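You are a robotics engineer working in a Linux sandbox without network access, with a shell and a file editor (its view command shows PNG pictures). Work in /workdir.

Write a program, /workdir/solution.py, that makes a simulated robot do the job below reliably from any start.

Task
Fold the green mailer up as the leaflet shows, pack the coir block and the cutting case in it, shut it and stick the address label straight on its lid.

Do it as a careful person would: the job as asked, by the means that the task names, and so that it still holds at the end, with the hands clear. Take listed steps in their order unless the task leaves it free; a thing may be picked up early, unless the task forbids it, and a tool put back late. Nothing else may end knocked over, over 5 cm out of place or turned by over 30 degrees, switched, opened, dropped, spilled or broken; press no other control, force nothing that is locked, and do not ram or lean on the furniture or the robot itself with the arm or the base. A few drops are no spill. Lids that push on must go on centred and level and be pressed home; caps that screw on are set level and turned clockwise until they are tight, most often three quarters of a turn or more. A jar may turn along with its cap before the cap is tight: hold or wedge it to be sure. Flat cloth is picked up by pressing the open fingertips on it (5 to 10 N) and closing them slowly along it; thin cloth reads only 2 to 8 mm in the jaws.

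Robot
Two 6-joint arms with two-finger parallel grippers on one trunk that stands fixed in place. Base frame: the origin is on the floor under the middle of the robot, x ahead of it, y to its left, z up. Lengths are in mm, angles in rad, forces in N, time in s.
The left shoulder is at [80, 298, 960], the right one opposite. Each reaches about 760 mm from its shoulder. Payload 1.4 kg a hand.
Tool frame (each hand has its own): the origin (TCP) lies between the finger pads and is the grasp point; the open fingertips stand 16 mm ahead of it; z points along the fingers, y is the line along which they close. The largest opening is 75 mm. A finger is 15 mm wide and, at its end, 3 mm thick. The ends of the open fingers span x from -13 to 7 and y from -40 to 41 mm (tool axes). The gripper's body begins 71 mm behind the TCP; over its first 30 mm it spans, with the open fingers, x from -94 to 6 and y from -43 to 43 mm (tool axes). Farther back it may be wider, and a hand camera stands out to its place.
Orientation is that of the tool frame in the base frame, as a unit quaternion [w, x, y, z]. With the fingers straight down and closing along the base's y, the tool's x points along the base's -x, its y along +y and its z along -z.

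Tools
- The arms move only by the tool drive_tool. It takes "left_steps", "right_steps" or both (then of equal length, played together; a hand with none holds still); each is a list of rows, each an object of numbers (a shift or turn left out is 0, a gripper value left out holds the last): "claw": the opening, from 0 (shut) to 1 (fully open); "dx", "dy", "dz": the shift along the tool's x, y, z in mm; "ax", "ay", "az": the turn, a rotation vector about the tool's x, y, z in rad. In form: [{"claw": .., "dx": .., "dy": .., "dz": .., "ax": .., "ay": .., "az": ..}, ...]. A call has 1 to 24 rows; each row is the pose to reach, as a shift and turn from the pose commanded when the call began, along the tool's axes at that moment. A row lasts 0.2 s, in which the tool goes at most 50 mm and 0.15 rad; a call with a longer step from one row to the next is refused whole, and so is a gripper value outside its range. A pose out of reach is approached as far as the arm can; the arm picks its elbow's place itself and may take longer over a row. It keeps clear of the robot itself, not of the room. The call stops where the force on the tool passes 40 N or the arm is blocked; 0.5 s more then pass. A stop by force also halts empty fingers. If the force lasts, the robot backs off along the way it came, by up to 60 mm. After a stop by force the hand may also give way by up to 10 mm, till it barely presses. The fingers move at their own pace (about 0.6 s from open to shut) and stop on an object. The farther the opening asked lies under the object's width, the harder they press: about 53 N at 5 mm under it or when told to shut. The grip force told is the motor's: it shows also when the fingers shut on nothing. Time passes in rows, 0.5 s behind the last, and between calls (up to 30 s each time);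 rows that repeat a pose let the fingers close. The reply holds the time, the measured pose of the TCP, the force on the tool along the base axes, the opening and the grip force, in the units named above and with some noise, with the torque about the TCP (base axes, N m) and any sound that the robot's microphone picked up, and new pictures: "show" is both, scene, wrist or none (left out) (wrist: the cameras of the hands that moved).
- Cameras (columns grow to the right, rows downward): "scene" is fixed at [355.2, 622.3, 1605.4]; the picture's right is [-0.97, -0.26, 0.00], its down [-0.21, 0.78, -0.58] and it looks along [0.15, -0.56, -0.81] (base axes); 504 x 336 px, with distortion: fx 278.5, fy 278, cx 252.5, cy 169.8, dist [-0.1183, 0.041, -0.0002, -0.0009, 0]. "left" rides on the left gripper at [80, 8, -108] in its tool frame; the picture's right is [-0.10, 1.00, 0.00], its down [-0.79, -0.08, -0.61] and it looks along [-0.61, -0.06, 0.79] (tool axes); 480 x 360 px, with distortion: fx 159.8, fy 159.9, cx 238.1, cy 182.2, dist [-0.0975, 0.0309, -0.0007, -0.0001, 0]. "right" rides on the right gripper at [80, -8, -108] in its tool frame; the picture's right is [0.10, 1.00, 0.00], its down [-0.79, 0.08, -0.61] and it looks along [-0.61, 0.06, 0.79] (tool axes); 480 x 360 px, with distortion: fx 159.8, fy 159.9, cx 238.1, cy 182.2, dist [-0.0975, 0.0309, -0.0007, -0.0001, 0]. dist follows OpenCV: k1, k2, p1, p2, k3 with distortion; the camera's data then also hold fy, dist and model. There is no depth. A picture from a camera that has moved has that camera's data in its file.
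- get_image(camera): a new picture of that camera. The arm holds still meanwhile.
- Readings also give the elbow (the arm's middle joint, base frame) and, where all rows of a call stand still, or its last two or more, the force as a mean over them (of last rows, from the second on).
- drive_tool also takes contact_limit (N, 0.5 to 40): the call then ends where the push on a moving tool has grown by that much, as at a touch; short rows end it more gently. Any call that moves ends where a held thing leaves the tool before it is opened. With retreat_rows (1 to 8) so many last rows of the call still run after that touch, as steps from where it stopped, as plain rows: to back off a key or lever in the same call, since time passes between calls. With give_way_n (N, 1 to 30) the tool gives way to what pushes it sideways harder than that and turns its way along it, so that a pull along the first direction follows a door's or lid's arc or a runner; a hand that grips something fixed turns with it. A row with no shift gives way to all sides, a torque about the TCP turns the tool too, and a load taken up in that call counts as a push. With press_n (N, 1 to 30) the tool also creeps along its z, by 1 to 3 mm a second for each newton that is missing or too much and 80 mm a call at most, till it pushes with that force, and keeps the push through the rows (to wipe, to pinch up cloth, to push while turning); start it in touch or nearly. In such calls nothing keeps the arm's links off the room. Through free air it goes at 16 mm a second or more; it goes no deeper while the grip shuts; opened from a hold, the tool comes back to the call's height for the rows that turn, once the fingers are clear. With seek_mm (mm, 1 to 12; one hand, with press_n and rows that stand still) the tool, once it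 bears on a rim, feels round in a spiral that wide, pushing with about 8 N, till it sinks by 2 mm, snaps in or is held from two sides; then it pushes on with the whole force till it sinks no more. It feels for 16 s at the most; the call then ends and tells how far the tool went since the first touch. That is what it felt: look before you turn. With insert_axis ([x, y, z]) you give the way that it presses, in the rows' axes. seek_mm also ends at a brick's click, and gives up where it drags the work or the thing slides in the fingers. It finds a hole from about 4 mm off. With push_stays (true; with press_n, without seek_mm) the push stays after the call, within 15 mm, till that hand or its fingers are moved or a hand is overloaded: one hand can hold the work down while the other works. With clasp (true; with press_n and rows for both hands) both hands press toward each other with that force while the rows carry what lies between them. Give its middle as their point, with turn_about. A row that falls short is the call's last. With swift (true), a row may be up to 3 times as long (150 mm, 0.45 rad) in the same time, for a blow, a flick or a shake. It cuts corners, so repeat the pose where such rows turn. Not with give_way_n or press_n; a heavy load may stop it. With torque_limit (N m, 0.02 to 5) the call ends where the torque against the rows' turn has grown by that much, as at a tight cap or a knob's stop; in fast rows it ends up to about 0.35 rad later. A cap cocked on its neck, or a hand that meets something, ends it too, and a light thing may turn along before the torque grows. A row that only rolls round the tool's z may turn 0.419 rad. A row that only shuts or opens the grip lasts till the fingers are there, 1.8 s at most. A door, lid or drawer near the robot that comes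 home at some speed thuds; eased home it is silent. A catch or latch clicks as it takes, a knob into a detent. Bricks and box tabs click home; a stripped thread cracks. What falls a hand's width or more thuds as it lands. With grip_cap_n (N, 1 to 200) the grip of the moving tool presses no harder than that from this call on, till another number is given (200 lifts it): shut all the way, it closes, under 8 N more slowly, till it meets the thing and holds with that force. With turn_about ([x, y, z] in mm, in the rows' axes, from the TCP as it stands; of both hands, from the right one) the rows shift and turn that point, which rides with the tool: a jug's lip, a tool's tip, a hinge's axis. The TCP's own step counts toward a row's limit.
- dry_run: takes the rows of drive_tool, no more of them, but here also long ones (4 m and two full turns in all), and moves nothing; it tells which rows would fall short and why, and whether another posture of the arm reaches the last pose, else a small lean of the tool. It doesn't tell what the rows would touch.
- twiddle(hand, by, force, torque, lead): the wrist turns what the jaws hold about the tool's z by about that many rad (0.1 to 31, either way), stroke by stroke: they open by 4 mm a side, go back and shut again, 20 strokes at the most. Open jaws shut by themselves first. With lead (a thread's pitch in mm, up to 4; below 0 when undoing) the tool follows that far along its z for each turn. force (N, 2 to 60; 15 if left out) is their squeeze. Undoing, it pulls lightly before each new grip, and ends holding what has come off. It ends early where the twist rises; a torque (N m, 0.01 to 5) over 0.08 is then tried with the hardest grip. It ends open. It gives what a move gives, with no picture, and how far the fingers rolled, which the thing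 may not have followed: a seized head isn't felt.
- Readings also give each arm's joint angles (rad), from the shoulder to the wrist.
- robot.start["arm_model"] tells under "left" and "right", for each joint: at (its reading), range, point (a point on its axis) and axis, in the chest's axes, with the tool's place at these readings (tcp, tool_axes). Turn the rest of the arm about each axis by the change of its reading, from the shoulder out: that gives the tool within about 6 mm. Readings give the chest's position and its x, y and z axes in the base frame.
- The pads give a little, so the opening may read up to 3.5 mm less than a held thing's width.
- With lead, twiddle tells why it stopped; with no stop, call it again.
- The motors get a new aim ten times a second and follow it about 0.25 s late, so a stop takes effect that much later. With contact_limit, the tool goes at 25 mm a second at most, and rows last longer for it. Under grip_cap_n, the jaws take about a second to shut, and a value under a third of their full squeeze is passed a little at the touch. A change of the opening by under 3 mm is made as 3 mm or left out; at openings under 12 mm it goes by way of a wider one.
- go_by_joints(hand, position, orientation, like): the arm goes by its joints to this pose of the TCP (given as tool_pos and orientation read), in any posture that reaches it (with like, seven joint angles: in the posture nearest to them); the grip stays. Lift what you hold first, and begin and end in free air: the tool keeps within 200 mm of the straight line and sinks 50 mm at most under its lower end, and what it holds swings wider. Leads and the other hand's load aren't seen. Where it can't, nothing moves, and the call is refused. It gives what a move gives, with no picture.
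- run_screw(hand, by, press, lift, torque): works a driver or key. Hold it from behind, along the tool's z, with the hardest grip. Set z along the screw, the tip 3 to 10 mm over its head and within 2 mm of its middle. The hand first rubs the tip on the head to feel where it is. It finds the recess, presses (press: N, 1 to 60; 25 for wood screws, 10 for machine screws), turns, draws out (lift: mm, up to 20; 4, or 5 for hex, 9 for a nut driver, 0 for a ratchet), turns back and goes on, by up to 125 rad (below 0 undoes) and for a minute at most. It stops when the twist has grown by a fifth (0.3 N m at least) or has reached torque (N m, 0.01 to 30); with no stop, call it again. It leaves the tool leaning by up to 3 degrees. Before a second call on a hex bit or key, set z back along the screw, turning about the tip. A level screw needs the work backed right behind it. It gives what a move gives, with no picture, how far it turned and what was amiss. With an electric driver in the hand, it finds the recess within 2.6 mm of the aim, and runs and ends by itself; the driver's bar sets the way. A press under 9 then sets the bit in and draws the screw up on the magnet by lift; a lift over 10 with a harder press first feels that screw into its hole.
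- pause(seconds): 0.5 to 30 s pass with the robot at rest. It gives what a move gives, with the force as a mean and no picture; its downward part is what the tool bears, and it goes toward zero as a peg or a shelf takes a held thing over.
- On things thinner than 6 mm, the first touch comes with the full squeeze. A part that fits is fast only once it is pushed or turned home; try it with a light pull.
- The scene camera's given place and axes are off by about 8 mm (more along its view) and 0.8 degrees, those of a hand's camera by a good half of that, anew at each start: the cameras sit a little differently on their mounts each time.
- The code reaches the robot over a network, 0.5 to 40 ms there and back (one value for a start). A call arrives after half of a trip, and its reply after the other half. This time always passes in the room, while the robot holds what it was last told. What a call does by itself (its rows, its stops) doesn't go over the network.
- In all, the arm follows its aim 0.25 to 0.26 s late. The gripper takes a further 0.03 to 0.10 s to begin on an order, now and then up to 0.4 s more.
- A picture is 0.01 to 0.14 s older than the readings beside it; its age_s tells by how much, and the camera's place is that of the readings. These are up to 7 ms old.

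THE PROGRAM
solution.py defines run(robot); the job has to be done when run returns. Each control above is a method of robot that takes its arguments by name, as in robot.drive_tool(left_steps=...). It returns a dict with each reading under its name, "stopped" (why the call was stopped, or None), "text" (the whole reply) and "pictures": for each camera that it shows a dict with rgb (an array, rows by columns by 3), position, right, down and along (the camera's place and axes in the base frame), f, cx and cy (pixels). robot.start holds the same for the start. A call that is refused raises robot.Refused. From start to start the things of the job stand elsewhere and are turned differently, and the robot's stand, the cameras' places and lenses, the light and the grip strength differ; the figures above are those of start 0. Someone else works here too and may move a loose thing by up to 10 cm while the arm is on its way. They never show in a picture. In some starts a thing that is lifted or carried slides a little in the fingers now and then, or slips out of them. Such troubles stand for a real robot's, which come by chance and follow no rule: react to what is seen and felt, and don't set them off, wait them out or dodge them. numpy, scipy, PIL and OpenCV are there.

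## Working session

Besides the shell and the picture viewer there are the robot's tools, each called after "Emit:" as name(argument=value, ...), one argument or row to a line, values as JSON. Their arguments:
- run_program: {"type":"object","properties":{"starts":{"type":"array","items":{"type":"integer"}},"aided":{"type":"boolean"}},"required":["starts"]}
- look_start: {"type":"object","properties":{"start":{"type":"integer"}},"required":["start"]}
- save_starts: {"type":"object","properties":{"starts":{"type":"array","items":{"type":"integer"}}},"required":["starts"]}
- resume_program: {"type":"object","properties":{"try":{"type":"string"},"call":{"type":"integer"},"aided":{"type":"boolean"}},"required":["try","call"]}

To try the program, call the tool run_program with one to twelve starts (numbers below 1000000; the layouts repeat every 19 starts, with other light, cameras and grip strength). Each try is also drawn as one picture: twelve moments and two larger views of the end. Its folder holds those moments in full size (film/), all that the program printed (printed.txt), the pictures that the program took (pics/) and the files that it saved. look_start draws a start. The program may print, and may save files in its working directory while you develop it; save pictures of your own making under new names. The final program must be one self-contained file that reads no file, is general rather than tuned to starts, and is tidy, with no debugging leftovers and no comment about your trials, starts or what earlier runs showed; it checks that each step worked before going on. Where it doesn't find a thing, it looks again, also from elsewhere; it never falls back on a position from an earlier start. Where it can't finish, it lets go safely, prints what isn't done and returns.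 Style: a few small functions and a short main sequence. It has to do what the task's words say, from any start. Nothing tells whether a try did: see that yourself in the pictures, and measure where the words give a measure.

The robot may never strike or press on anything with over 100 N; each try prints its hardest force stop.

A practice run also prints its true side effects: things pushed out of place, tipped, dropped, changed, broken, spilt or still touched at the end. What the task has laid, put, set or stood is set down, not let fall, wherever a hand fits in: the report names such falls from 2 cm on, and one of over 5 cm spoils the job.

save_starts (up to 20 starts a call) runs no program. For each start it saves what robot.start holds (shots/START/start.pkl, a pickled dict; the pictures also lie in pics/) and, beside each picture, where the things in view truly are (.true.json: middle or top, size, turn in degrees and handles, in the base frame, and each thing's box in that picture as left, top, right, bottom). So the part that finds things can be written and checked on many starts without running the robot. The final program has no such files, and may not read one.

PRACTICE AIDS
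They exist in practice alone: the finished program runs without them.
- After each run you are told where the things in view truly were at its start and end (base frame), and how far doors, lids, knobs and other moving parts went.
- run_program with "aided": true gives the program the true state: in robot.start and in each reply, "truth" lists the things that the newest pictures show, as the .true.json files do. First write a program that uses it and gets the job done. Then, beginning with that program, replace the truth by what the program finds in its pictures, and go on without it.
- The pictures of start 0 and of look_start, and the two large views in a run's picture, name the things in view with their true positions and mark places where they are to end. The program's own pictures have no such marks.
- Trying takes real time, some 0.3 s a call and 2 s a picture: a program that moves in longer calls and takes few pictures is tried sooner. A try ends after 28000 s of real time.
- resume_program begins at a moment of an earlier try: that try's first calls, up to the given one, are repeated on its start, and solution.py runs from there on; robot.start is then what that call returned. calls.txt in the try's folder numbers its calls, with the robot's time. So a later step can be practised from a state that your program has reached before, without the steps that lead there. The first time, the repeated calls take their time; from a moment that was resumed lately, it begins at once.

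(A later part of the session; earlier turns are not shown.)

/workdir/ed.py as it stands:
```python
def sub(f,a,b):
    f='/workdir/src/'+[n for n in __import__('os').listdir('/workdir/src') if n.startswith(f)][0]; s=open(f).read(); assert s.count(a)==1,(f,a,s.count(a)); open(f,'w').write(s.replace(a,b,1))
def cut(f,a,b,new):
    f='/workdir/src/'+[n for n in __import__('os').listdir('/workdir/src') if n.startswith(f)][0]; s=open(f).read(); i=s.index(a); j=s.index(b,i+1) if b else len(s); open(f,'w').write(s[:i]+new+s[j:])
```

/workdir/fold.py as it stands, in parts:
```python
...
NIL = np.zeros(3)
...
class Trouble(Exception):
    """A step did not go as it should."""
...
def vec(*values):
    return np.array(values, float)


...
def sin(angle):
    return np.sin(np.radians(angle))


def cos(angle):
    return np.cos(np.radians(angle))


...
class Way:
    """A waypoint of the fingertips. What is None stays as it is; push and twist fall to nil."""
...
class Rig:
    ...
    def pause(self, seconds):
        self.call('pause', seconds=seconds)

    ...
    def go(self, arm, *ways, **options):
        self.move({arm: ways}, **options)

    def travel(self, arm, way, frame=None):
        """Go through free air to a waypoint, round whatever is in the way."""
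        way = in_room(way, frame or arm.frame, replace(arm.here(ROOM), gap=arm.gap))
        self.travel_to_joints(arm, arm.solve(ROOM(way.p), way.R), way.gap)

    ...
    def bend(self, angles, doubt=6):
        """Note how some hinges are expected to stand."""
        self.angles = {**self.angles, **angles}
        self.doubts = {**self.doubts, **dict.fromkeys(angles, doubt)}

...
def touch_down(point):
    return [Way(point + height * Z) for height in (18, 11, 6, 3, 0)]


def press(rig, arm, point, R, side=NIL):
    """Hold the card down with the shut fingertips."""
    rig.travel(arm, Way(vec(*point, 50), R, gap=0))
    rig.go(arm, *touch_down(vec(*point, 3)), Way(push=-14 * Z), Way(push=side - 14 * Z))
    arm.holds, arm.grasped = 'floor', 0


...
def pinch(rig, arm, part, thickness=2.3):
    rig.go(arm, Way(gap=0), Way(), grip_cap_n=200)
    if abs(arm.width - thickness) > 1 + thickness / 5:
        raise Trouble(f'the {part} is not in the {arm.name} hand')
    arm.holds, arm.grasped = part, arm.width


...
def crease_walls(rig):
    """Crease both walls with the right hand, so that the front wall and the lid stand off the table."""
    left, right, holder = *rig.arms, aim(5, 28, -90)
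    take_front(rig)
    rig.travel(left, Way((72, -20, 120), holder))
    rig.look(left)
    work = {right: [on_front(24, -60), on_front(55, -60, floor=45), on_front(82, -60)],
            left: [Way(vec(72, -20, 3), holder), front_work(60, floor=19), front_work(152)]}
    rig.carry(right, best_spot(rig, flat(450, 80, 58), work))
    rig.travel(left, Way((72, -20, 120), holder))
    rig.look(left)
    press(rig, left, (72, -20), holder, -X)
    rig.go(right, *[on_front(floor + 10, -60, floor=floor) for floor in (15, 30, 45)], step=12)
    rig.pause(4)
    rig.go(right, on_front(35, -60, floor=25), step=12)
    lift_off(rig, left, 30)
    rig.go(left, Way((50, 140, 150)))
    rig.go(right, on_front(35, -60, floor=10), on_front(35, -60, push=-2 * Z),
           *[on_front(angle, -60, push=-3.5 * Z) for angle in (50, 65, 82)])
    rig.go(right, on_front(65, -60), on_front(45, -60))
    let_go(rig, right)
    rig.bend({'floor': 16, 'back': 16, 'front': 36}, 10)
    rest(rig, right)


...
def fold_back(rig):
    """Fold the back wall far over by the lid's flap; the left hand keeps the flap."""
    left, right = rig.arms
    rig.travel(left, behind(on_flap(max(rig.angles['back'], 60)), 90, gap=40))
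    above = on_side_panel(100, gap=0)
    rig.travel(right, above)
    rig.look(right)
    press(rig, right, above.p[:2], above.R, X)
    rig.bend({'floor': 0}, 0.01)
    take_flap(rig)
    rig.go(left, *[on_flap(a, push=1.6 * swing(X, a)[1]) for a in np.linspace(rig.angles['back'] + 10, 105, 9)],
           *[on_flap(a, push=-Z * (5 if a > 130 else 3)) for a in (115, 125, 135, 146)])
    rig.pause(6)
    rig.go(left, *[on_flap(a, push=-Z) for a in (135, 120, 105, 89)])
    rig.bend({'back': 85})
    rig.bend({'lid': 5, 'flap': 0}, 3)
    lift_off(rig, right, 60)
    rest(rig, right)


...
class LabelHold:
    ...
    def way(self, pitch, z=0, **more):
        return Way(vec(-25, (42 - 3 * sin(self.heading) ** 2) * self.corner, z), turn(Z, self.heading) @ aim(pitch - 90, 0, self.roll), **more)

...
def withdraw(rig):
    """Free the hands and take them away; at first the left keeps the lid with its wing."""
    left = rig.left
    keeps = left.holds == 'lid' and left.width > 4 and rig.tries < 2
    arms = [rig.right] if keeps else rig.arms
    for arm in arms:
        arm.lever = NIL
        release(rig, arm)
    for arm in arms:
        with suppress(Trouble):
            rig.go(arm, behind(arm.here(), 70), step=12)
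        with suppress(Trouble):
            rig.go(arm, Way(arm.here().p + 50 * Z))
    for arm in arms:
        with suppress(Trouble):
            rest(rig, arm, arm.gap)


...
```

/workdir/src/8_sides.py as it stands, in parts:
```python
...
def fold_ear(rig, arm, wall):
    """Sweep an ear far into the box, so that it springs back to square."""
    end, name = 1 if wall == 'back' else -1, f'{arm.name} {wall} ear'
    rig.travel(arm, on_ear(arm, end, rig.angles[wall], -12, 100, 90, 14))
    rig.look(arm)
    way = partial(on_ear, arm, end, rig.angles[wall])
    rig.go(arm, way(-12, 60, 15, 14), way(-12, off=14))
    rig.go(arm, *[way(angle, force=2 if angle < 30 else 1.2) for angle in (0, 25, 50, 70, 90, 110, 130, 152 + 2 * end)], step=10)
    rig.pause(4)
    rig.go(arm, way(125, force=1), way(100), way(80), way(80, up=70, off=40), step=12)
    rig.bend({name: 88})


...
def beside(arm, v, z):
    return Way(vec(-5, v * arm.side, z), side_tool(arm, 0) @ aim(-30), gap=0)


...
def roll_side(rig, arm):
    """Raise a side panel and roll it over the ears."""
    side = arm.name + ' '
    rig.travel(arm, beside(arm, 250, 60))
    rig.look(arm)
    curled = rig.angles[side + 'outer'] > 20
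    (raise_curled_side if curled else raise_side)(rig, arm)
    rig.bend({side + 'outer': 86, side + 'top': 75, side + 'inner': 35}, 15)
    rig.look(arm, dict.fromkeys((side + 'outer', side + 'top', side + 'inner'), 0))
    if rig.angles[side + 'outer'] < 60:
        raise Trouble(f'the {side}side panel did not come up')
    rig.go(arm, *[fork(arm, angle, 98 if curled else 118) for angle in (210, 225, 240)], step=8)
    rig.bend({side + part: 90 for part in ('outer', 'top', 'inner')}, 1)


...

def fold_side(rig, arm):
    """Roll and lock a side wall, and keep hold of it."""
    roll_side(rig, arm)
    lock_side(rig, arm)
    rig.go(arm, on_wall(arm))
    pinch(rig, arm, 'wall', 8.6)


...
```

```bash
cd /workdir && cat > tmp/e.py <<'E'
from ed import *
sub('7', '''def press(rig, arm, point, R, side=NIL):
    """Hold the card down with the shut fingertips."""
    rig.travel(arm, Way(vec(*point, 50), R, gap=0))
    rig.go(arm, *touch_down(vec(*point, 3)), Way(push=-14 * Z), Way(push=side - 14 * Z))''', '''def press(rig, arm, point, R, push):
    """Hold the card down with the shut fingertips."""
    rig.travel(arm, Way(vec(*point, 50), R, gap=0))
    rig.go(arm, *touch_down(vec(*point, 3)), Way(push=push * Z), Way(push=push))''')
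sub('7', "press(rig, left, (72, -20), holder, -X)", "press(rig, left, (72, -20), holder, -X - 14 * Z)")
sub('7', "press(rig, right, above.p[:2], above.R, X)", "press(rig, right, above.p[:2], above.R, X - 9 * Z)")
sub('8_', '''    rig.pause(4)
    rig.go(arm, way(125, force=1), way(100), way(80), way(80, up=70, off=40), step=12)
    rig.bend({name: 88})
''', '''    stuck = norm(arm.lag) > 14
    rig.pause(4)
    rig.go(arm, way(125, force=1), way(100), way(80), way(80, up=70, off=40), step=12)
    rig.bend({name: 40 if stuck else 88})
    if stuck:
        raise Trouble(f'the {name} did not go in')
''')
cut('8_', "    rig.travel(arm, beside(arm, 250, 60))\n    ears =", "def fold_side(rig, arm):", "\n\n")
E
PYTHONPATH=. python3 tmp/e.py && grep -n -A12 '^def fold_ears' src/8_sides.py; for r in $(ls -d runs/10[2-6]_*); do grep -hE '^[0-9]+ fold_ear [lr]' $r/log.txt | awk 'NR%3==2' | sed -E 's/.* d //' | tr -d '[]' | awk '{printf "%.0f ", sqrt($1*$1+$2*$2+$3*$3)}'; done; echo; cat src/8p_lid.py
```

```text
174:def fold_ears(rig, arm):
175-    for wall in ('back', 'front'):
176-        fold_ear(rig, arm, wall)
177-    if arm is rig.right:
178-        seat_front(rig, arm)
179-
180-
181-def fold_side(rig, arm):
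182-    """Roll and lock a side wall, and keep hold of it."""
183-    roll_side(rig, arm)
184-    lock_side(rig, arm)
185-    rig.go(arm, on_wall(arm))
186-    pinch(rig, arm, 'wall', 8.6)
2 4 2 5 1 5 4 5 2 3 3 3 0 4 2 3 3 3 2 3 3 5 1 5 2 4 2 4 4 4 2 4 3 4 1 5 1 5 2 4 2 3 4 5 1 4 1 4 2 5 2 4 2 5 2 3 5 6 2 4 3 4 1 4 3 5 1 4 2 3 3 3 2 4 2 5 4 4 2 3 2 5 2 3 2 4 2 2 4 4 0 4 5 5 2 3 30 4 3 4 2 2 6 4 3 4 3 4 1 3 22 5 40 4 2 2 4 1 5 4 5 2 4 3 4 4 6 4 6 3 3 3 4 4 5 5 6 4 5 4 2 7 4 6 5 6 4 2 4 2 3 4 5 7 6 7 6 5 6 6 6 4 5 4 5 8 5 5 3 
# ---------------------------------------------------------------- packing and shutting

BLOCK_PLACE, CASE_PLACE = Pose(vec(-1, -8, 3), turn(Z, 90)), Pose(vec(-1, -6, 20), turn(Z, 97))


def turn_for_packing(rig):
    """Turn the box so that its front faces the things and its lid is out of the wrist's way."""
    left = rig.left
    take_wall(rig, left)
    inside = [Way(vec(u, 0, z), aim(0, 0, 90)) for u, z in ((0, 7), (0, 80), (-110, 20))]
    rig.carry(left, best_spot(rig, flat(440, 170, -105), {left: inside + [on_wall(left), behind(on_wall(left), 70)]}))
    let_go(rig, left, 36, 60)


def look_inside(rig, name, place):
    """The pose of a thing in the box, or None if it is not seen there."""
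    left = rig.left
    rig.travel(left, Way((-105, 0, 130), aim(0, 0, 90), gap=2 * SIZES[name][1] + 13))
    pose, score = search_thing(rig.look(left), 'packed ' + name, levelled(left.frame) @ place, 40)
    return pose if score > 0.38 and name not in rig.things else None


def fetch(rig, name, place):
    """Take a thing from the table and lay it into the box."""
    left, upright = rig.left, GRIPS[:2]
    before = levelled(left.frame) @ Pose(-110 * X, place.R)
    if plan_grip(rig, rig.things.get(name) or find_thing(rig, name), before, upright)[0] < 3:
        others = [rig.things[other].p for other in CONTENTS if other != name and other in rig.things]
        park(rig, name, max(parking_spots(rig), key=lambda spot: min([norm(spot.p - p) for p in others] + [99])))
    pose, grip, before = hover(rig, name, before, upright)
    pick(rig, name, pose, grip)
    bring(rig, grip, pose, before)
    rig.go(left, Way((-105, 0, 76)), Way((*place.p[:2], 76)))
    rig.settle(left)
    set_down(rig, name, grip, Pose(left.frame(place.p + 3 * Y), before.R))


def shift(rig, name, pose, goal):
    """Set a thing right that lies in the box."""
    _, grip, goal = plan_grip(rig, goal, goal, GRIPS[:2])
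    pose = Pose(pose.p, turn(Z, wrap(pose.yaw - goal.yaw, 180)) @ goal.R)
    rig.go(rig.left, Way(75 * Z, grip.R), frame=pose)
    pick(rig, name, pose, grip)
    rig.go(rig.left, Way(grip.p + 10 * Z), frame=pose, step=5)
    set_down(rig, name, grip, goal)


def pack(rig, name, place, leeway):
    """Lay a thing into the middle of the box, clear of where the lid's wings come down."""
    if look_inside(rig, name, place) is None:
        fetch(rig, name, place)
    for _ in range(3):
        pose = look_inside(rig, name, place)
        goal = levelled(rig.left.frame) @ place
        if pose is None or (abs(goal.inverse(pose.p)[:2]) < (leeway, 14)).all() and abs(wrap(pose.yaw - goal.yaw, 180)) < 15:
            return
        shift(rig, name, pose, goal)


def pack_block(rig):
    pack(rig, 'coir block', BLOCK_PLACE, 14)


def pack_case(rig):
    pack(rig, 'cutting case', CASE_PLACE, 7)


def wing_tool(arm):
    lean = 77 if arm.side > 0 else 52
    return tool(vec(0, -arm.side * sin(lean), -cos(lean)), -Z)


def on_wing(arm, angle, force=0, behind_lid=7, r=33):
    """One finger leads a wing round to an angle, while the other keeps behind the upright lid."""
    along, inward = arm.side * Y * cos(angle) - X * sin(angle), -X * cos(angle) - arm.side * Y * sin(angle)
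    finger = vec(51.5, 85 * arm.side, 108) + r * along - np.interp(angle, (0, 90), (4, 2)) * inward
    gap = max(53 + behind_lid - finger[0], 14)
    return Way(finger + X * gap / 2, wing_tool(arm), gap, force * inward)


def lid_frame(rig, arm):
    """The mailer's frame, shifted and tipped along with the lid from where that stands upright."""
    seen = card_points(arm.frame, rig.angles, vec(158, 0, 1.5)[None])[0]
    R = arm.frame.R @ turn(Y, -rig.angles['lid'] * (rig.angles['lid'] > 15))
    return Pose(seen - R @ vec(51.5, 0, 108), R)


def beside_lid(arm, **more):
    """The jaws round the lid's side, where its wing comes to lie."""
    return Way(vec(51.5, 60 * arm.side, 108), wing_tool(arm), **more)


def take_lid(rig, arm):
    way = beside_lid(arm, gap=40)
    rig.travel(arm, behind(way, 88), lid_frame(rig, arm))
    rig.look(arm)
    rig.go(arm, behind(way, 80), way, frame=lid_frame(rig, arm))
    pinch(rig, arm, 'lid')
    rig.go(arm, Way(way.p))
    rig.bend({'lid': 0})


def squeezing(arm, gap):
    """Waypoints that lay a half folded wing against the lid and squeeze both together to a gap."""
    return [on_wing(arm, 145, 0, 5), on_wing(arm, 158, 0, 3), Way((52 - max(gap, 5) / 2, 54 * arm.side, 108), gap=gap), Way()]


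def fold_wing(rig, arm, gap):
    """Fold a wing against the lid, which the other hand holds."""
    way = partial(on_wing, arm)
    rig.go(rig.other(arm), Way(push=-6 * Z))
    rig.travel(arm, behind(way(-18), 55), lid_frame(rig, arm))
    rig.look(arm)
    lid = lid_frame(rig, arm)
    rig.go(arm, behind(way(-18), 45), way(-18), frame=lid)
    rig.go(arm, way(0, 3.5), way(20, 3.5), frame=lid, step=8)
    for force in (3.5, 6, 8.5):
        rig.go(arm, way(45, force, r=35), frame=lid, step=8)
        if arm.lag[0] < 5:
            break
    rig.go(arm, *[way(angle, 4.5) for angle in (70, 90, 110)], way(130), frame=lid, step=8)
    rig.go(arm, *squeezing(arm, gap), frame=lid, step=8, grip_cap_n=25)
    rig.pause(6)


def press_wings_in(rig):
    """Press both folded wings in at once, so that the box stays where it is, till the left one lies against the lid."""
    left, right = rig.arms
    for arm in rig.arms:
        rig.travel(arm, behind(on_wing(arm, 75), 55), lid_frame(rig, arm))
        rig.look(arm)
    lid = lid_frame(rig, left)
    rig.move({arm: [behind(on_wing(arm, 75), 45), on_wing(arm, 75), on_wing(arm, 90, 1), on_wing(arm, 110, 2),
                    on_wing(arm, 130, 2), *squeezing(arm, gap)] for arm, gap in ((left, 0), (right, 18))}, lid, 8, grip_cap_n=25)
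    let_go(rig, right, 20)
    rest(rig, right)


def take_left_wing(rig):
    """Get the lid into the left hand, together with its wing, which is folded against it."""
    left, right = rig.arms
    if left.holds == 'lid':
        return
    if rig.angles['right wing'] > 45:
        press_wings_in(rig)
    else:
        take_lid(rig, right)
        if left.holds:
            let_go(rig, left, 36, 80)
        fold_wing(rig, left, 0)
    pinch(rig, left, 'lid', 7)
    rig.bend({'left wing': 172}, 1)
    if right.holds:
        let_go(rig, right, 30, 85)


def turn_for_shutting(rig):
    """Turn the box back, so that each hand has a wing on its side; dragged, it would shake its contents about."""
    left = rig.left
    take_wall(rig, left)
    work = {arm: [behind(on_wing(arm, -18), 55), on_wing(arm, 90), on_wing(arm, 172)] for arm in rig.arms}
    work[left].append(on_wall(left))
    rig.carry(left, best_spot(rig, flat(445, 10, -2), work), lift=16)


def fold_wings(rig):
    right = rig.right
    take_left_wing(rig)
    fold_wing(rig, right, 18)
    let_go(rig, right, 20)
    rig.bend({'right wing': 94})
    review(rig, ['right wing'])
    if rig.angles['right wing'] < 45:
        raise Trouble('the right wing did not stay in')
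    rig.bend({'right wing': 93}, 1)


def centre_case(rig):
    """Draw the case back with a fingertip, should it have slid to where a wing or the flap comes down."""
    right = rig.right
    for _ in range(4):
        rig.travel(right, Way((-15, -15, 115), aim(-30, -20, 75), gap=0))
        view = rig.view(right)
        fits = [search_thing(view, 'packed cutting case', right.frame @ place, 28, 15) for place in (CASE_PLACE, CASE_PLACE @ HALF_TURN)]
        pose, score = max(fits, key=lambda fit: fit[1])
        start, goal = right.frame.inverse(pose.p) * vec(1, 1, 0) + 36 * Z, vec(-1, -4, 36)
        if score < 0.3 or norm(goal - start) < 12:
            break
        rig.go(right, Way(start + 16 * Z), step=15)
        rig.go(right, Way(start, push=-3 * Z), Way(goal, push=1.5 * unit(goal - start) - 3 * Z), Way(goal + 25 * Z), step=4)
    rest(rig, right)


def holding_lid(arm, angle, **more):
    hinge, R = vec(51.5, 0, 60.8), turn(Y, -angle)
    return Way(hinge + R @ vec(-2, 54 * arm.side, 47.2), R @ wing_tool(arm), **more)


def on_lid(lid, flap, r, lean, off=4, force=0):
    """The right fingertips on the flap (r > 0 from its hinge) or on the lid (r < 0)."""
    along, inward = swing(X, 90 + lid + flap * (r > 0))
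    p = vec(51.5, 0, 60.8) + 99.4 * swing(X, 90 + lid)[0] + r * along - off * inward
    return Way(p, aim(-lean, -20, 75), 0, force * inward)


def press_flap(rig, stages, extra):
    """The right hand presses on the flap, while the left holds the lid against that."""
    pushing = [on_lid(*stage, force=extra + (6 if stage[1] < 70 else 7.5)) for stage in stages]
    holding = [holding_lid(rig.left, stage[0]) for stage in stages]
    for push, hold in zip(pushing, holding):
        against = -push.push * vec(1, 1, 0)
        hold.push, hold.twist = against - 4 * Z, np.cross(push.p - hold.p, against) * Z * 1.5
    rig.move({rig.left: holding, rig.right: pushing}, step=8)


def bend_flap(rig):
    """Bend the flap round and lower the lid with it, pressing harder where the flap does not follow."""
    extra = 0
    for stages in ([(45, 10, 44, 10), (45, 30, 44, 12)], [(45, 55, 43, 15)], [(42, 80, 42, 25)], [(40, 102, 41, 32), (40, 122, 40, 36)],
                   [(50, 122, 39, 38), (57, 122, 37, 40)], [(62, 120, 33, 40), (67, 116, 29, 40)]):
        press_flap(rig, stages, extra)
        while rig.right.lag @ unit(on_lid(*stages[-1], force=1).push) < -9:
            extra += 1.5
            if extra > 4.5:
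                raise Trouble('the flap did not bend')
            press_flap(rig, stages[-1:], extra)


def tuck_flap(rig):
    """Bend the flap and lead it in behind the front wall."""
    left, right = rig.arms
    work = {left: [holding_lid(left, 0), holding_lid(left, 67), behind(holding_lid(left, 60), 100)],
            right: [on_lid(45, 0, 44, 10, 50), on_lid(40, 116, 34, 36), on_lid(67, 116, 28, 40), on_lid(90, 0, -30, 10)]}
    take_left_wing(rig)
    rig.go(left, *[holding_lid(left, angle) for angle in np.linspace(rig.angles['lid'], 0, 4)[1:]], step=10)
    rig.bend({'lid': 0})
    rig.carry(left, best_spot(rig, flat(485, -5, 2), work, (60, 45, 20)))
    rig.go(left, *[holding_lid(left, angle, push=-5 * Z) for angle in (0, 15, 30, 45)], step=10)
    rig.bend({'lid': 45}, 8)
    rig.travel(right, on_lid(45, 0, 44, 10, 50))
    rig.look(right, *({'flap': angle} for angle in (0, 35, 75)))
    rig.go(right, on_lid(45, 0, 44, 10, 6), step=12)
    bend_flap(rig)
    rig.move({left: [holding_lid(left, 67, push=-4 * Z)], right: [on_lid(67, 100, 25, 40, 14)]})
    rig.go(right, Way((-65, 0, 125), aim(-25, -20, 75)), Way((-20, 0, 125)), on_lid(64, 0, -30, 10, 18), step=12)
    rig.bend({'lid': 66, 'flap': 103})
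    rig.look(right, {'lid': 62, 'flap': 55})
    if rig.angles['flap'] < 85:
        raise Trouble('the flap did not go in')


def hand_over_lid(rig):
    """The right hand keeps the lid down, while the left lets its wing spring out over the contents."""
    left, right = rig.arms
    angle = 64 + np.clip(67 - rig.angles['lid'], -2, 3)
    rig.go(right, on_lid(64, 0, -30, 10, force=1.5), step=6)
    rig.go(left, holding_lid(left, angle), step=4)
    left.holds = None
    out = holding_lid(left, angle, gap=14)
    rig.go(left, out, behind(out, 45, gap=24), behind(holding_lid(left, 60), 100), step=10)


def shut_lid(rig):
    """Tuck the flap, unless it is in, and press the lid home."""
    left, right = rig.arms
    if left.holds or rig.angles['lid'] < 60:
        tuck_flap(rig)
        hand_over_lid(rig)
    else:
        rig.travel(right, on_lid(rig.angles['lid'], 0, -30, 10, 25))
    ways = [on_lid(angle, 0, -30, 10, force=4) for angle in (75, 83, 90)]
    rig.go(right, *ways, on_lid(90, 0, -30, 10, force=8 + rig.tries), step=8)
    rig.pause(5)
    home = right.frame.inverse(right.pose(right.at).p)[2] < 64
    lift_off(rig, right, 80)
    rest(rig, left)
    rig.bend({'left wing': 100}, 1)
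    rig.bend({'lid': 88, 'flap': 90})
    rig.look(right, {'lid': 66, 'flap': 103}, {'lid': 46, 'flap': 68})
    if rig.angles['lid'] < (74 if home else 84):
        raise Trouble('the lid did not stay shut')
    rig.bend({'lid': 91, 'flap': 88}, 1)
```

```bash
cd /workdir && cat src/8q_label.py; grep -B7 -A3 'TROUBLE' runs/105_start62/log.txt | sed -E 's/ (front|back|Lfear|Lbear|Rfear|Rbear|Louter|Router|Ltop|Rtop|Linner|Rinner):(8[0-9]|9[0-9])(\/[0-9?]+)?//g' | cut -c1-200; ./lg 105_start40 '===== stick_label' 'end ' 50
```

```text
# ---------------------------------------------------------------- the label

LID_TOP = 61
DABBING = aim(-12, 22, 55)


@dataclass
class LabelHold:
    """How the right hand takes the label: at its left (1) or right (-1) free corner, and how it is turned."""
    corner: int
    heading: float
    roll: float
    pitch: float
    flip: float                                              # the label's turn on the lid

    @property
    def place(self):
        return Pose(LID_TOP * Z, turn(Z, self.flip))

    def way(self, pitch, z=0, **more):
        return Way(vec(-25, (42 - 3 * sin(self.heading) ** 2) * self.corner, z), turn(Z, self.heading) @ aim(pitch - 90, 0, self.roll), **more)

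    def laying(self, z=5, **more):
        return self.way(13 + abs(self.heading) / 8, z, **more)

    def hanging(self, z):
        """The label's pose while it hangs from the fingers, which are at a height."""
        way = self.laying(0)
        R = turn(unit(np.cross(way.p, Z)), 10) @ turn(np.cross(Z, way.R[:, 2]) / norm(way.R[:2, 2]), 13 + abs(self.heading) / 8)
        return Pose(way.p + z * Z - R @ way.p, R)

    def peeling(self, outer=0, deeper=0):
        """The grip, and waypoints that lift the label off from there, its short edge first."""
        grip = self.way(self.pitch, gap=30 + self.pitch / 6)
        grip.p += outer * vec(-0.4, self.corner, 0) + deeper * (grip.R[:, 2] - Z)
        lifts = ((1, 0, 5, 8), (2, 1, 10, 18), (4, 2, 16, 28), (6, 4, 24, 26), (10, 6, 36, 15), (12, 12, 52, 0), (8, 16, 70, 0))
        return grip, [Way(grip.p + vec(u, -self.corner * v, z + self.pitch / 6),
                          grip.R @ turn(Z, roll * self.corner * cos(self.heading))) for u, v, z, roll in lifts]

    def pinning(self, z):
        """The left fingertips over the label's far side."""
        return Way(self.place((22, -10 * self.corner, z)), DABBING)


def plan_label(rig, label):
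    """The hold with which the right arm best reaches both the feeder and the lid."""
    left, right = rig.arms
    box = cKDTree(card_points(right.frame, rig.angles))

    def spheres(arm, way, frame):
        return arm.spheres(arm.joints(frame(way.p), frame.R @ way.R), 20)

    def merit(hold):
        grip, lifts = hold.peeling()
        spare = [ease(rig, right, way, label) for way in (grip, behind(grip, 35), lifts[2], lifts[-1])]
        lids = [right.frame @ hold.place @ Pose(NIL, turn(Z, skew)) for skew in (-8, 8)]
        spare += [ease(rig, right, way, *lids) for way in (hold.laying(), behind(hold.laying(), 20))]
        spare += [clearance(spheres(right, way, label), box).min() / 2 + 4 for way in (grip, lifts[2])]
        between = spheres(left, hold.pinning(0), right.frame)[:, None] - spheres(right, hold.laying(), right.frame @ hold.place)
        spare.append((norm(between, axis=2) - RADII[:, None] - RADII)[len(HAND):].min() / 6 - 2)
        return 2 * min(*spare, 6) - abs(hold.heading + 5 * hold.corner) / 30 - hold.pitch / 6 - hold.flip / 180

    options = product((-1, 1), range(-15, 91, 15), (-90, 90), (15, 22, 30, 38, 45), (0, 180))
    return max((LabelHold(corner, -corner * skew, *rest) for corner, skew, *rest in options), key=merit)


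def peel(rig, label, grip, lifts):
    """Raise the label's corner with the lower finger, pinch it and lift; if it clings to the feeder, let it go again."""
    right, upward = rig.right, grip.R[:, 1] * np.sign(grip.R[2, 1])
    pinched = Way(grip.p - 5 * grip.R[2, 2] * Z, gap=0)
    rig.go(right, behind(grip, 30), grip, Way(pinched.p + upward * grip.gap / 2), frame=label, step=10)
    rig.go(right, pinched, Way(), Way(), frame=label, step=5, grip_cap_n=200)
    rig.go(right, *lifts[:5], Way(), Way(), frame=label, step=4)
    if right.lag[2] < -15:
        rig.go(right, lifts[1], pinched, grip, Way(), behind(grip, 35), frame=label, step=6)
        return False
    rig.go(right, *lifts[5:], frame=label, step=6)
    return True


def label_on_feeder(rig, height):
    """The label's pose as the right hand sees it from a height above its last place, or None."""
    right, label = rig.right, rig.things['label']
    over = ROOM.inverse(label.p) + 30 * unit((label.p - shoulder(right.side)) * vec(1, 1, 0)) + height * Z
    rig.travel(right, Way(over, outstretched(right, label.p)), ROOM)
    label, score = search_thing(rig.view(right), 'label', label, 40, 30)
    return label if score > 0.45 else None


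def take_label(rig):
    """Peel the label off its feeder by a corner."""
    right = rig.right
    right.holds = None
    label = label_on_feeder(rig, 90) or find_thing(rig, 'label') and label_on_feeder(rig, 90)
    if label is None:
        raise Trouble('the label could not be made out')
    rig.things['label'], rig.feeder = label, feeder_points(label)
    rig.label_hold = plan_label(rig, label)
    tries = [rig.label_hold.peeling(outer, 2 * (rig.tries % 3)) for outer in (0, 4, 7)]
    rig.travel(right, behind(tries[0][0], 35), label)
    rig.settle(right)
    for grip, lifts in tries:
        if peel(rig, label, grip, lifts):
            right.holds, right.grasped = 'label', 0
            return
    raise Trouble('the label did not come off the feeder')


def label_offset(view, expected):
    """How the label lies in its own plane, relative to where it is expected."""
    view.pose = ROOM @ expected.inverse @ view.pose
    pose, score = search_thing(view, 'label on green', ROOM, 24, 35)
    if score < 0.45:
        raise Trouble('the label was not seen over the lid')
    return ROOM.inverse @ pose


OVER_LID = Way(vec(75, -8, 140), aim(-25, 25, 60), gap=0)


def lay_label(rig, hold):
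    """Set the label straight over the lid and lower it; return the frame in which the hand then is."""
    left, right = rig.arms
    frame = levelled(right.frame) @ hold.place
    rig.travel(right, hold.laying(80), frame)
    rig.travel(left, OVER_LID)
    for _ in range(2):
        rig.go(right, hold.laying(72), hold.laying(64), frame=frame, step=6)
        offset = label_offset(rig.look(left), frame @ hold.hanging(64))
        frame = levelled(left.frame) @ hold.place @ offset.inverse
    with suppress(Trouble):                                  # from here on the label sticks
        rig.go(right, hold.laying(64), hold.laying(8), frame=frame, step=6)
        offset = label_offset(rig.look(left), frame @ Pose(2 * Z, np.eye(3)))
        better = levelled(left.frame) @ hold.place @ offset.inverse
        if norm((better.p - frame.p)[:2]) > 8 or abs(wrap(better.yaw - frame.yaw)) > 2.5:
            frame = better
            rig.go(right, hold.laying(8), frame=frame, step=6)
            rig.look(left)
    return frame


def dab(point, force=6):
    return [Way(point + 20 * Z), *touch_down(point + Z)[1:], Way(push=-force * Z), Way(push=-force * Z)]


def leave_label(rig, hold, frame):
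    """Open the right fingers and draw them out from under the label's corner, backwards if the arm can."""
    right, way = rig.right, hold.laying(7, gap=8)
    right.holds = None
    with suppress(Trouble):
        rig.go(right, way, Way(), frame=frame)
    exits = [unit(share * hold.corner * Y - way.R[:, 2]) for share in (0, 1, 4)]
    out = max(exits, key=lambda out: min(ease(rig, right, Way(way.p + 30 * out, way.R), frame), 2))
    for shift in (15 * out, 28 * out, 36 * out + 10 * Z):
        with suppress(Trouble):
            rig.go(right, Way(way.p + shift), frame=frame, step=5)


def stick_label(rig):
    """Lay the label on the lid, pin it with the left fingertips and let go."""
    left = rig.left
    if rig.right.holds != 'label' or label_on_feeder(rig, 170):
        take_label(rig)
    hold = rig.label_hold
    frame = lay_label(rig, hold)
    with suppress(Trouble):
        rig.go(rig.right, hold.laying(), frame=frame, step=4)
        rig.go(left, hold.pinning(45))
        rig.go(left, *dab(hold.pinning(0).p), Way(push=-3 * Z), frame=levelled(left.frame))
    leave_label(rig, hold, frame)


def smooth_label(rig):
    """Dab the label down all over, and see that it lies straight."""
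    left, place = rig.left, rig.label_hold.place
    lift_off(rig, left, 30)
    rig.travel(left, Way((40, 110, 150), DABBING, gap=0))
    rest(rig, rig.right)
    for u, v in ((0, 0), (25, -38), (25, 38), (0, 38), (0, -38), (-25, 0), (-25, -38), (-25, 38)):
        with suppress(Trouble):
            rig.go(left, *dab(vec(u, v, 0)), Way(), Way(vec(u, v, 20)), frame=levelled(left.frame) @ place)
    rig.travel(left, OVER_LID)
    offset = label_offset(rig.look(left), levelled(left.frame) @ place)
    rest(rig, left)
    if abs(offset.yaw) > 5:
        print('Not done: the label is not straight')


307 LOOK fold_wing l 0.78/123 [445  16   6] 3.1 tilt [-2.1 -0. ] err [2.1 8.5] 0.8
308 fold_wing l [ 75 115 108] d [ 0  0 -3] 
309 fold_wing l [ 54 117 108] d [-8 -2 -3] 
310 fold_wing l [ 47 112 108] d [-6 -4 -2] 
311 fold_wing l [ 45  65 108] d [-6  2 -1] 
312 fold_wing l [ 52  54 108] d [-4  2 -2] w 4.7 
314 pinch l [ 52  54 108] d [-4  1 -2] w 4.3 
TROUBLE the lid is not in the left hand fold_wings:1695 take_left_wing:1678 pinch:1077
315 release l [ 52  54 108] d [-4  1 -3] 
316 release r [ 52 -60 108] d [-5 -2 -9] 
317 withdraw l [ 52 122 124] d [-1  2 -1] 
--
406 stick_label l [ 22 -10  56] d [-1 -1  2] 
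407 leave_label r [-24  40  65] d [ 1 -3 -1] w 6.8 
408 leave_label r [-32  52  69] d [4 8 1] 
409 leave_label r [-38  63  73] d [ 0  2 -2] 
410 leave_label r [-42  69  85] d [-3 -2 -4] 
===== smooth_label call 410 1322s
411 lift_off l [ 22 -10  86] d [-4  1 -7] 
TROUBLE no free way for the right arm smooth_label:1989 rest:848 travel:686 travel_to_joints:694 find_route:812
413 release l [ 40 110 150] d [-2  2 -2] 
414 release r [-42  69  85] d [-2  1  2] 
415 withdraw l [ 26 136 213] d [ 0  2 -2] 
===== stick_label call 344 1139s
346 THING label [ 282. -280.] -10 0.74 err [-1.4  1. ] 0.0
   LabelHold(corner=-1, heading=90, roll=-90, pitch=45, flip=0)
349 peel r [-216 -268   91] d [ 0 -3 -3] |  coir[ 0 -9 11] cutt[ 1 -4 28] Rwing:89 flap:88 lid:91 Lwing:103 @[475 -41] -1.7
350 peel r [-219 -281   78] d [ 2  3 14] |  coir[ 0 -9 11] cutt[ 1 -4 28] Rwing:89 flap:88 lid:91 @[475 -41] -1.7
351 peel r [-207 -277  118] d [ 2 -1  0] |  coir[ 0 -9 11] cutt[ 1 -4 28] Rwing:89 flap:88 lid:91 @[475 -41] -1.7
352 peel r [-208 -267  152] d [ 2 -1  0] |  coir[ 0 -9 11] cutt[ 1 -4 28] Rwing:89 flap:88 lid:91 @[475 -41] -1.7
356 lay_label r [-24 -39 123] d [-1  1 -1] 
   searched 0.62 81 -> 0.75 77
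357 LOOK lay_label l 0.75/77 [478 -40   6] -1.3 tilt [-0.4 -0. ] err [2.7 1.4] 0.4 lid:91/91 flap:88/88 Lwing:100/103 Rwing:93/89
357 THING label on green [4. 7.] -2 0.72
   label seen [476. -37. 832.] -3.6 true [469.0, -41.0, 837.0] -90.0 35 box  coir[ 0 -9 11] cutt[ 1 -4 28] lid:91 Rwing:89 flap:88 Lwing:103 @[475 -41] -1.7
358 lay_label r [-23 -50 123] d [ 1 -1 -1] 
   searched 0.59 79 -> 0.73 78
359 LOOK lay_label l 0.73/78 [478 -39   5] -1.4 tilt [-0.3 -0.2] err [2.3 2.4] 0.3 lid:91/91 flap:88/88 Lwing:100/103 Rwing:93/89
359 THING label on green [5. 8.] -2 0.77
   label seen [478. -46. 832.] -0.8 true [470.0, -52.0, 837.0] -88.0 35 box  coir[ 0 -9 11] cutt[ 1 -4 28] lid:91 Rwing:89 flap:88 Lwing:103 @[475 -41] -1.7
360 lay_label r [-26 -49  67] d [-1 -1 -1] 
   searched 0.69 87 -> 0.87 110
361 LOOK lay_label l 0.87/110 [478 -39   5] -0.8 tilt [-0.4 -0.1] err [2.2 1.9] 0.3 lid:91/91 flap:88/89 Lwing:100/? Rwing:93/89
361 THING label on green [-2.  4.] 2 0.83
   label seen [470. -43. 798.] 2.1 true [466.0, -45.0, 802.0] -88.0 2 box  coir[ 0 -8 11] cutt[ 1 -4 28] Rwing:89 lid:91 flap:89 @[475 -41] -1.1
362 lay_label r [-21 -43  67] d [-3  0  0] 
363 LOOK lay_label l 0.72/94 [484 -35   5] -3.5 tilt [-0.5 -0.3] err [2.7 1.9] -0.1 lid:91/91 flap:88/88 Lwing:100/? Rwing:93/89
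364 stick_label r [-21 -43  64] d [-3  0  1] 
365 stick_label l [ 22  10 106] d [0 4 1] 
366 stick_label l [22  9 57] d [1 2 1] 
367 leave_label r [-21 -43  66] d [-4 -1 -2] 
368 leave_label r [-21 -57  72] d [ 1 -2 -2] 
369 leave_label r [-21 -69  78] d [ 1 -2 -1] 
370 leave_label r [-21 -76  91] d [ 0 -1 -2] 
===== smooth_label call 370 1223s
371 lift_off l [22  9 87] d [-1  2 -4] 
374 smooth_label l [ 0 -1 76] d [ -5   1 -10] 
375 smooth_label l [ 25 -39  75] d [ -4   1 -10] 
376 smooth_label l [25 37 76] d [-4  4 -9] 
377 smooth_label l [ 0 37 76] d [-3  0 -1] 
378 smooth_label l [  0 -39  75] d [-4  0 -8] 
379 smooth_label l [-25  -1  76] d [-4  4 -9] 
380 smooth_label l [-25 -39  76] d [ -3   1 -10] 
381 smooth_label l [-25  37  76] d [-3  4 -6] 
383 LOOK smooth_label l 0.72/97 [484 -36   5] -3.6 tilt [-0.4 -0.2] err [1.6 1.6] 0.4 lid:91/92 flap:88/? Lwing:100/103 Rwing:93/89
383 THING label on green [-7. -5.] 4 0.89
   label seen [477. -40. 796.] 0.4 true [473.0, -43.0, 795.0] -91.0 3 box  coir[ 0 -9 11] cutt[ 1 -5 28] lid:92 Lwing:103 Rwing:89 @[482 -37] -4.0
end 385 1266s
```

```bash
cd /workdir && grep -hE 'pinch l \[ *52 +54 108\]' runs/09[5-9]_*/log.txt runs/10*/log.txt | sed -E 's/.* w //' | tr '\n' ' '; echo; grep -h 'TROUBLE' runs/10[2-5]_*/log.txt | cut -c1-90 | sed -E 's/:[0-9]+//g' | sort | uniq -c | sort -rn | head -30; for r in runs/10[2-5]_*; do grep -A2 'LOOK smooth_label' $r/log.txt | grep 'label seen' | tail -1 | python3 -c "
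import sys,re,numpy as np
for l in sys.stdin:
    m=re.search(r'true \[(\S+), (\S+), \S+\] (\S+) .*@\[\s*(\S+)\s+(\S+)\] (\S+)',l)
    if m:
        x,y,a,bx,by,ba=map(float,m.groups()); t=np.radians(ba); d=np.array([x-bx,y-by]); print('$r'[5:],np.round([d@[np.cos(t),np.sin(t)],d@[-np.sin(t),np.cos(t)]]),round((a-ba+45)%90-45,1),end=' | ')
"; done
```

```text
5.3  6.2  5.9  4.9  6.1  6.3  6.2  4.3  
     14 TROUBLE the label was not seen over the lid stick_label lay_label label_offset
     10 TROUBLE the right side panel did not come up fold_right_side fold_side roll_side
      9 TROUBLE the mailer was not seen fold_right_ears fold_ears fold_ear look
      3 TROUBLE the right wing did not stay in fold_wings
      2 TROUBLE the label could not be made out stick_label take_label
      2 TROUBLE the flap did not bend shut_lid tuck_flap bend_flap
      2 TROUBLE the fingertips are not under the left side panel fold_left_side fold_side
      2 TROUBLE the coir block could not be made out clear_table park hover
      2 TROUBLE a pose was out of reach smooth_label lift_off go move play
      1 TROUBLE the right arm cannot reach [613.  64. 864.] shut_lid tuck_flap take_left
      1 TROUBLE the right arm cannot reach [613.  47. 855.] shut_lid tuck_flap take_left
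      1 TROUBLE the right arm cannot reach [610.  63. 864.] shut_lid tuck_flap take_left
      1 TROUBLE the mailer was not seen shut_lid tuck_flap look
      1 TROUBLE the mailer was not seen fold_right_ears look
      1 TROUBLE the lid is not in the left hand fold_wings take_left_wing pinch
      1 TROUBLE the flap did not go in shut_lid tuck_flap
      1 TROUBLE the cutting case could not be made out clear_table park hover
      1 TROUBLE stopped in row 4 (left hand): the arm was blocked; the commanded pose is now the m
      1 TROUBLE stopped in row 3 (right hand): the force on the tool passed its limit at 40 N (the
      1 TROUBLE stopped in row 1 (left hand): the held thing left the tool; the commanded pose is 
      1 TROUBLE no free way for the right arm smooth_label rest travel travel_to_join
      1 TROUBLE a pose was out of reach crease_walls let_go go move play
102_start20 [-0. -2.] -1.0 | 102_start24 [-0. -3.] 1.9 | 102_start26 [-2.  0.] 2.9 | 102_start27 [-0. -1.] 1.6 | 102_start29 [-1. -3.] -1.1 | 102_start31 [-0. -1.] 1.3 | 102_start33 [-1. -3.] 2.0 | 104_start21 [-6. -9.] 3.6 | 104_start25 [-2.  4.] 1.6 | 104_start28 [4. 1.] 1.9 | 104_start32 [-2. -7.] -0.1 | 104_start35 [0. 3.] 1.0 | 104_start37 [ 2. -3.] 1.3 | 104_start41 [-3.  0.] 1.3 | 104_start43 [0. 0.] 1.0 | 104_start45 [-1.  3.] 2.9 | 105_start32 [-2. -2.] 0.0 | 105_start38 [0. 2.] -0.1 | 105_start40 [-9. -7.] 3.0 | 105_start42 [-0. -2.] 1.6 | 105_start48 [-2. -2.] 0.4 | 105_start49 [-2.  0.] 2.1 | 105_start53 [-3. -4.] 0.7 | 105_start62 [ 2. -2.] 3.7 | 
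```

```bash
cd /workdir && cat > tmp/e.py <<'E'
from ed import *
sub('8p', "pinch(rig, left, 'lid', 7)", "pinch(rig, left, 'lid', 5.9)")
sub('9', "left.width > 4 and", "left.width > 3.7 and")
E
PYTHONPATH=. python3 tmp/e.py && ./b 'show=("peel",)' && ./sim.py all 2>&1 | grep -c TROUBLE
```

```text
0
```

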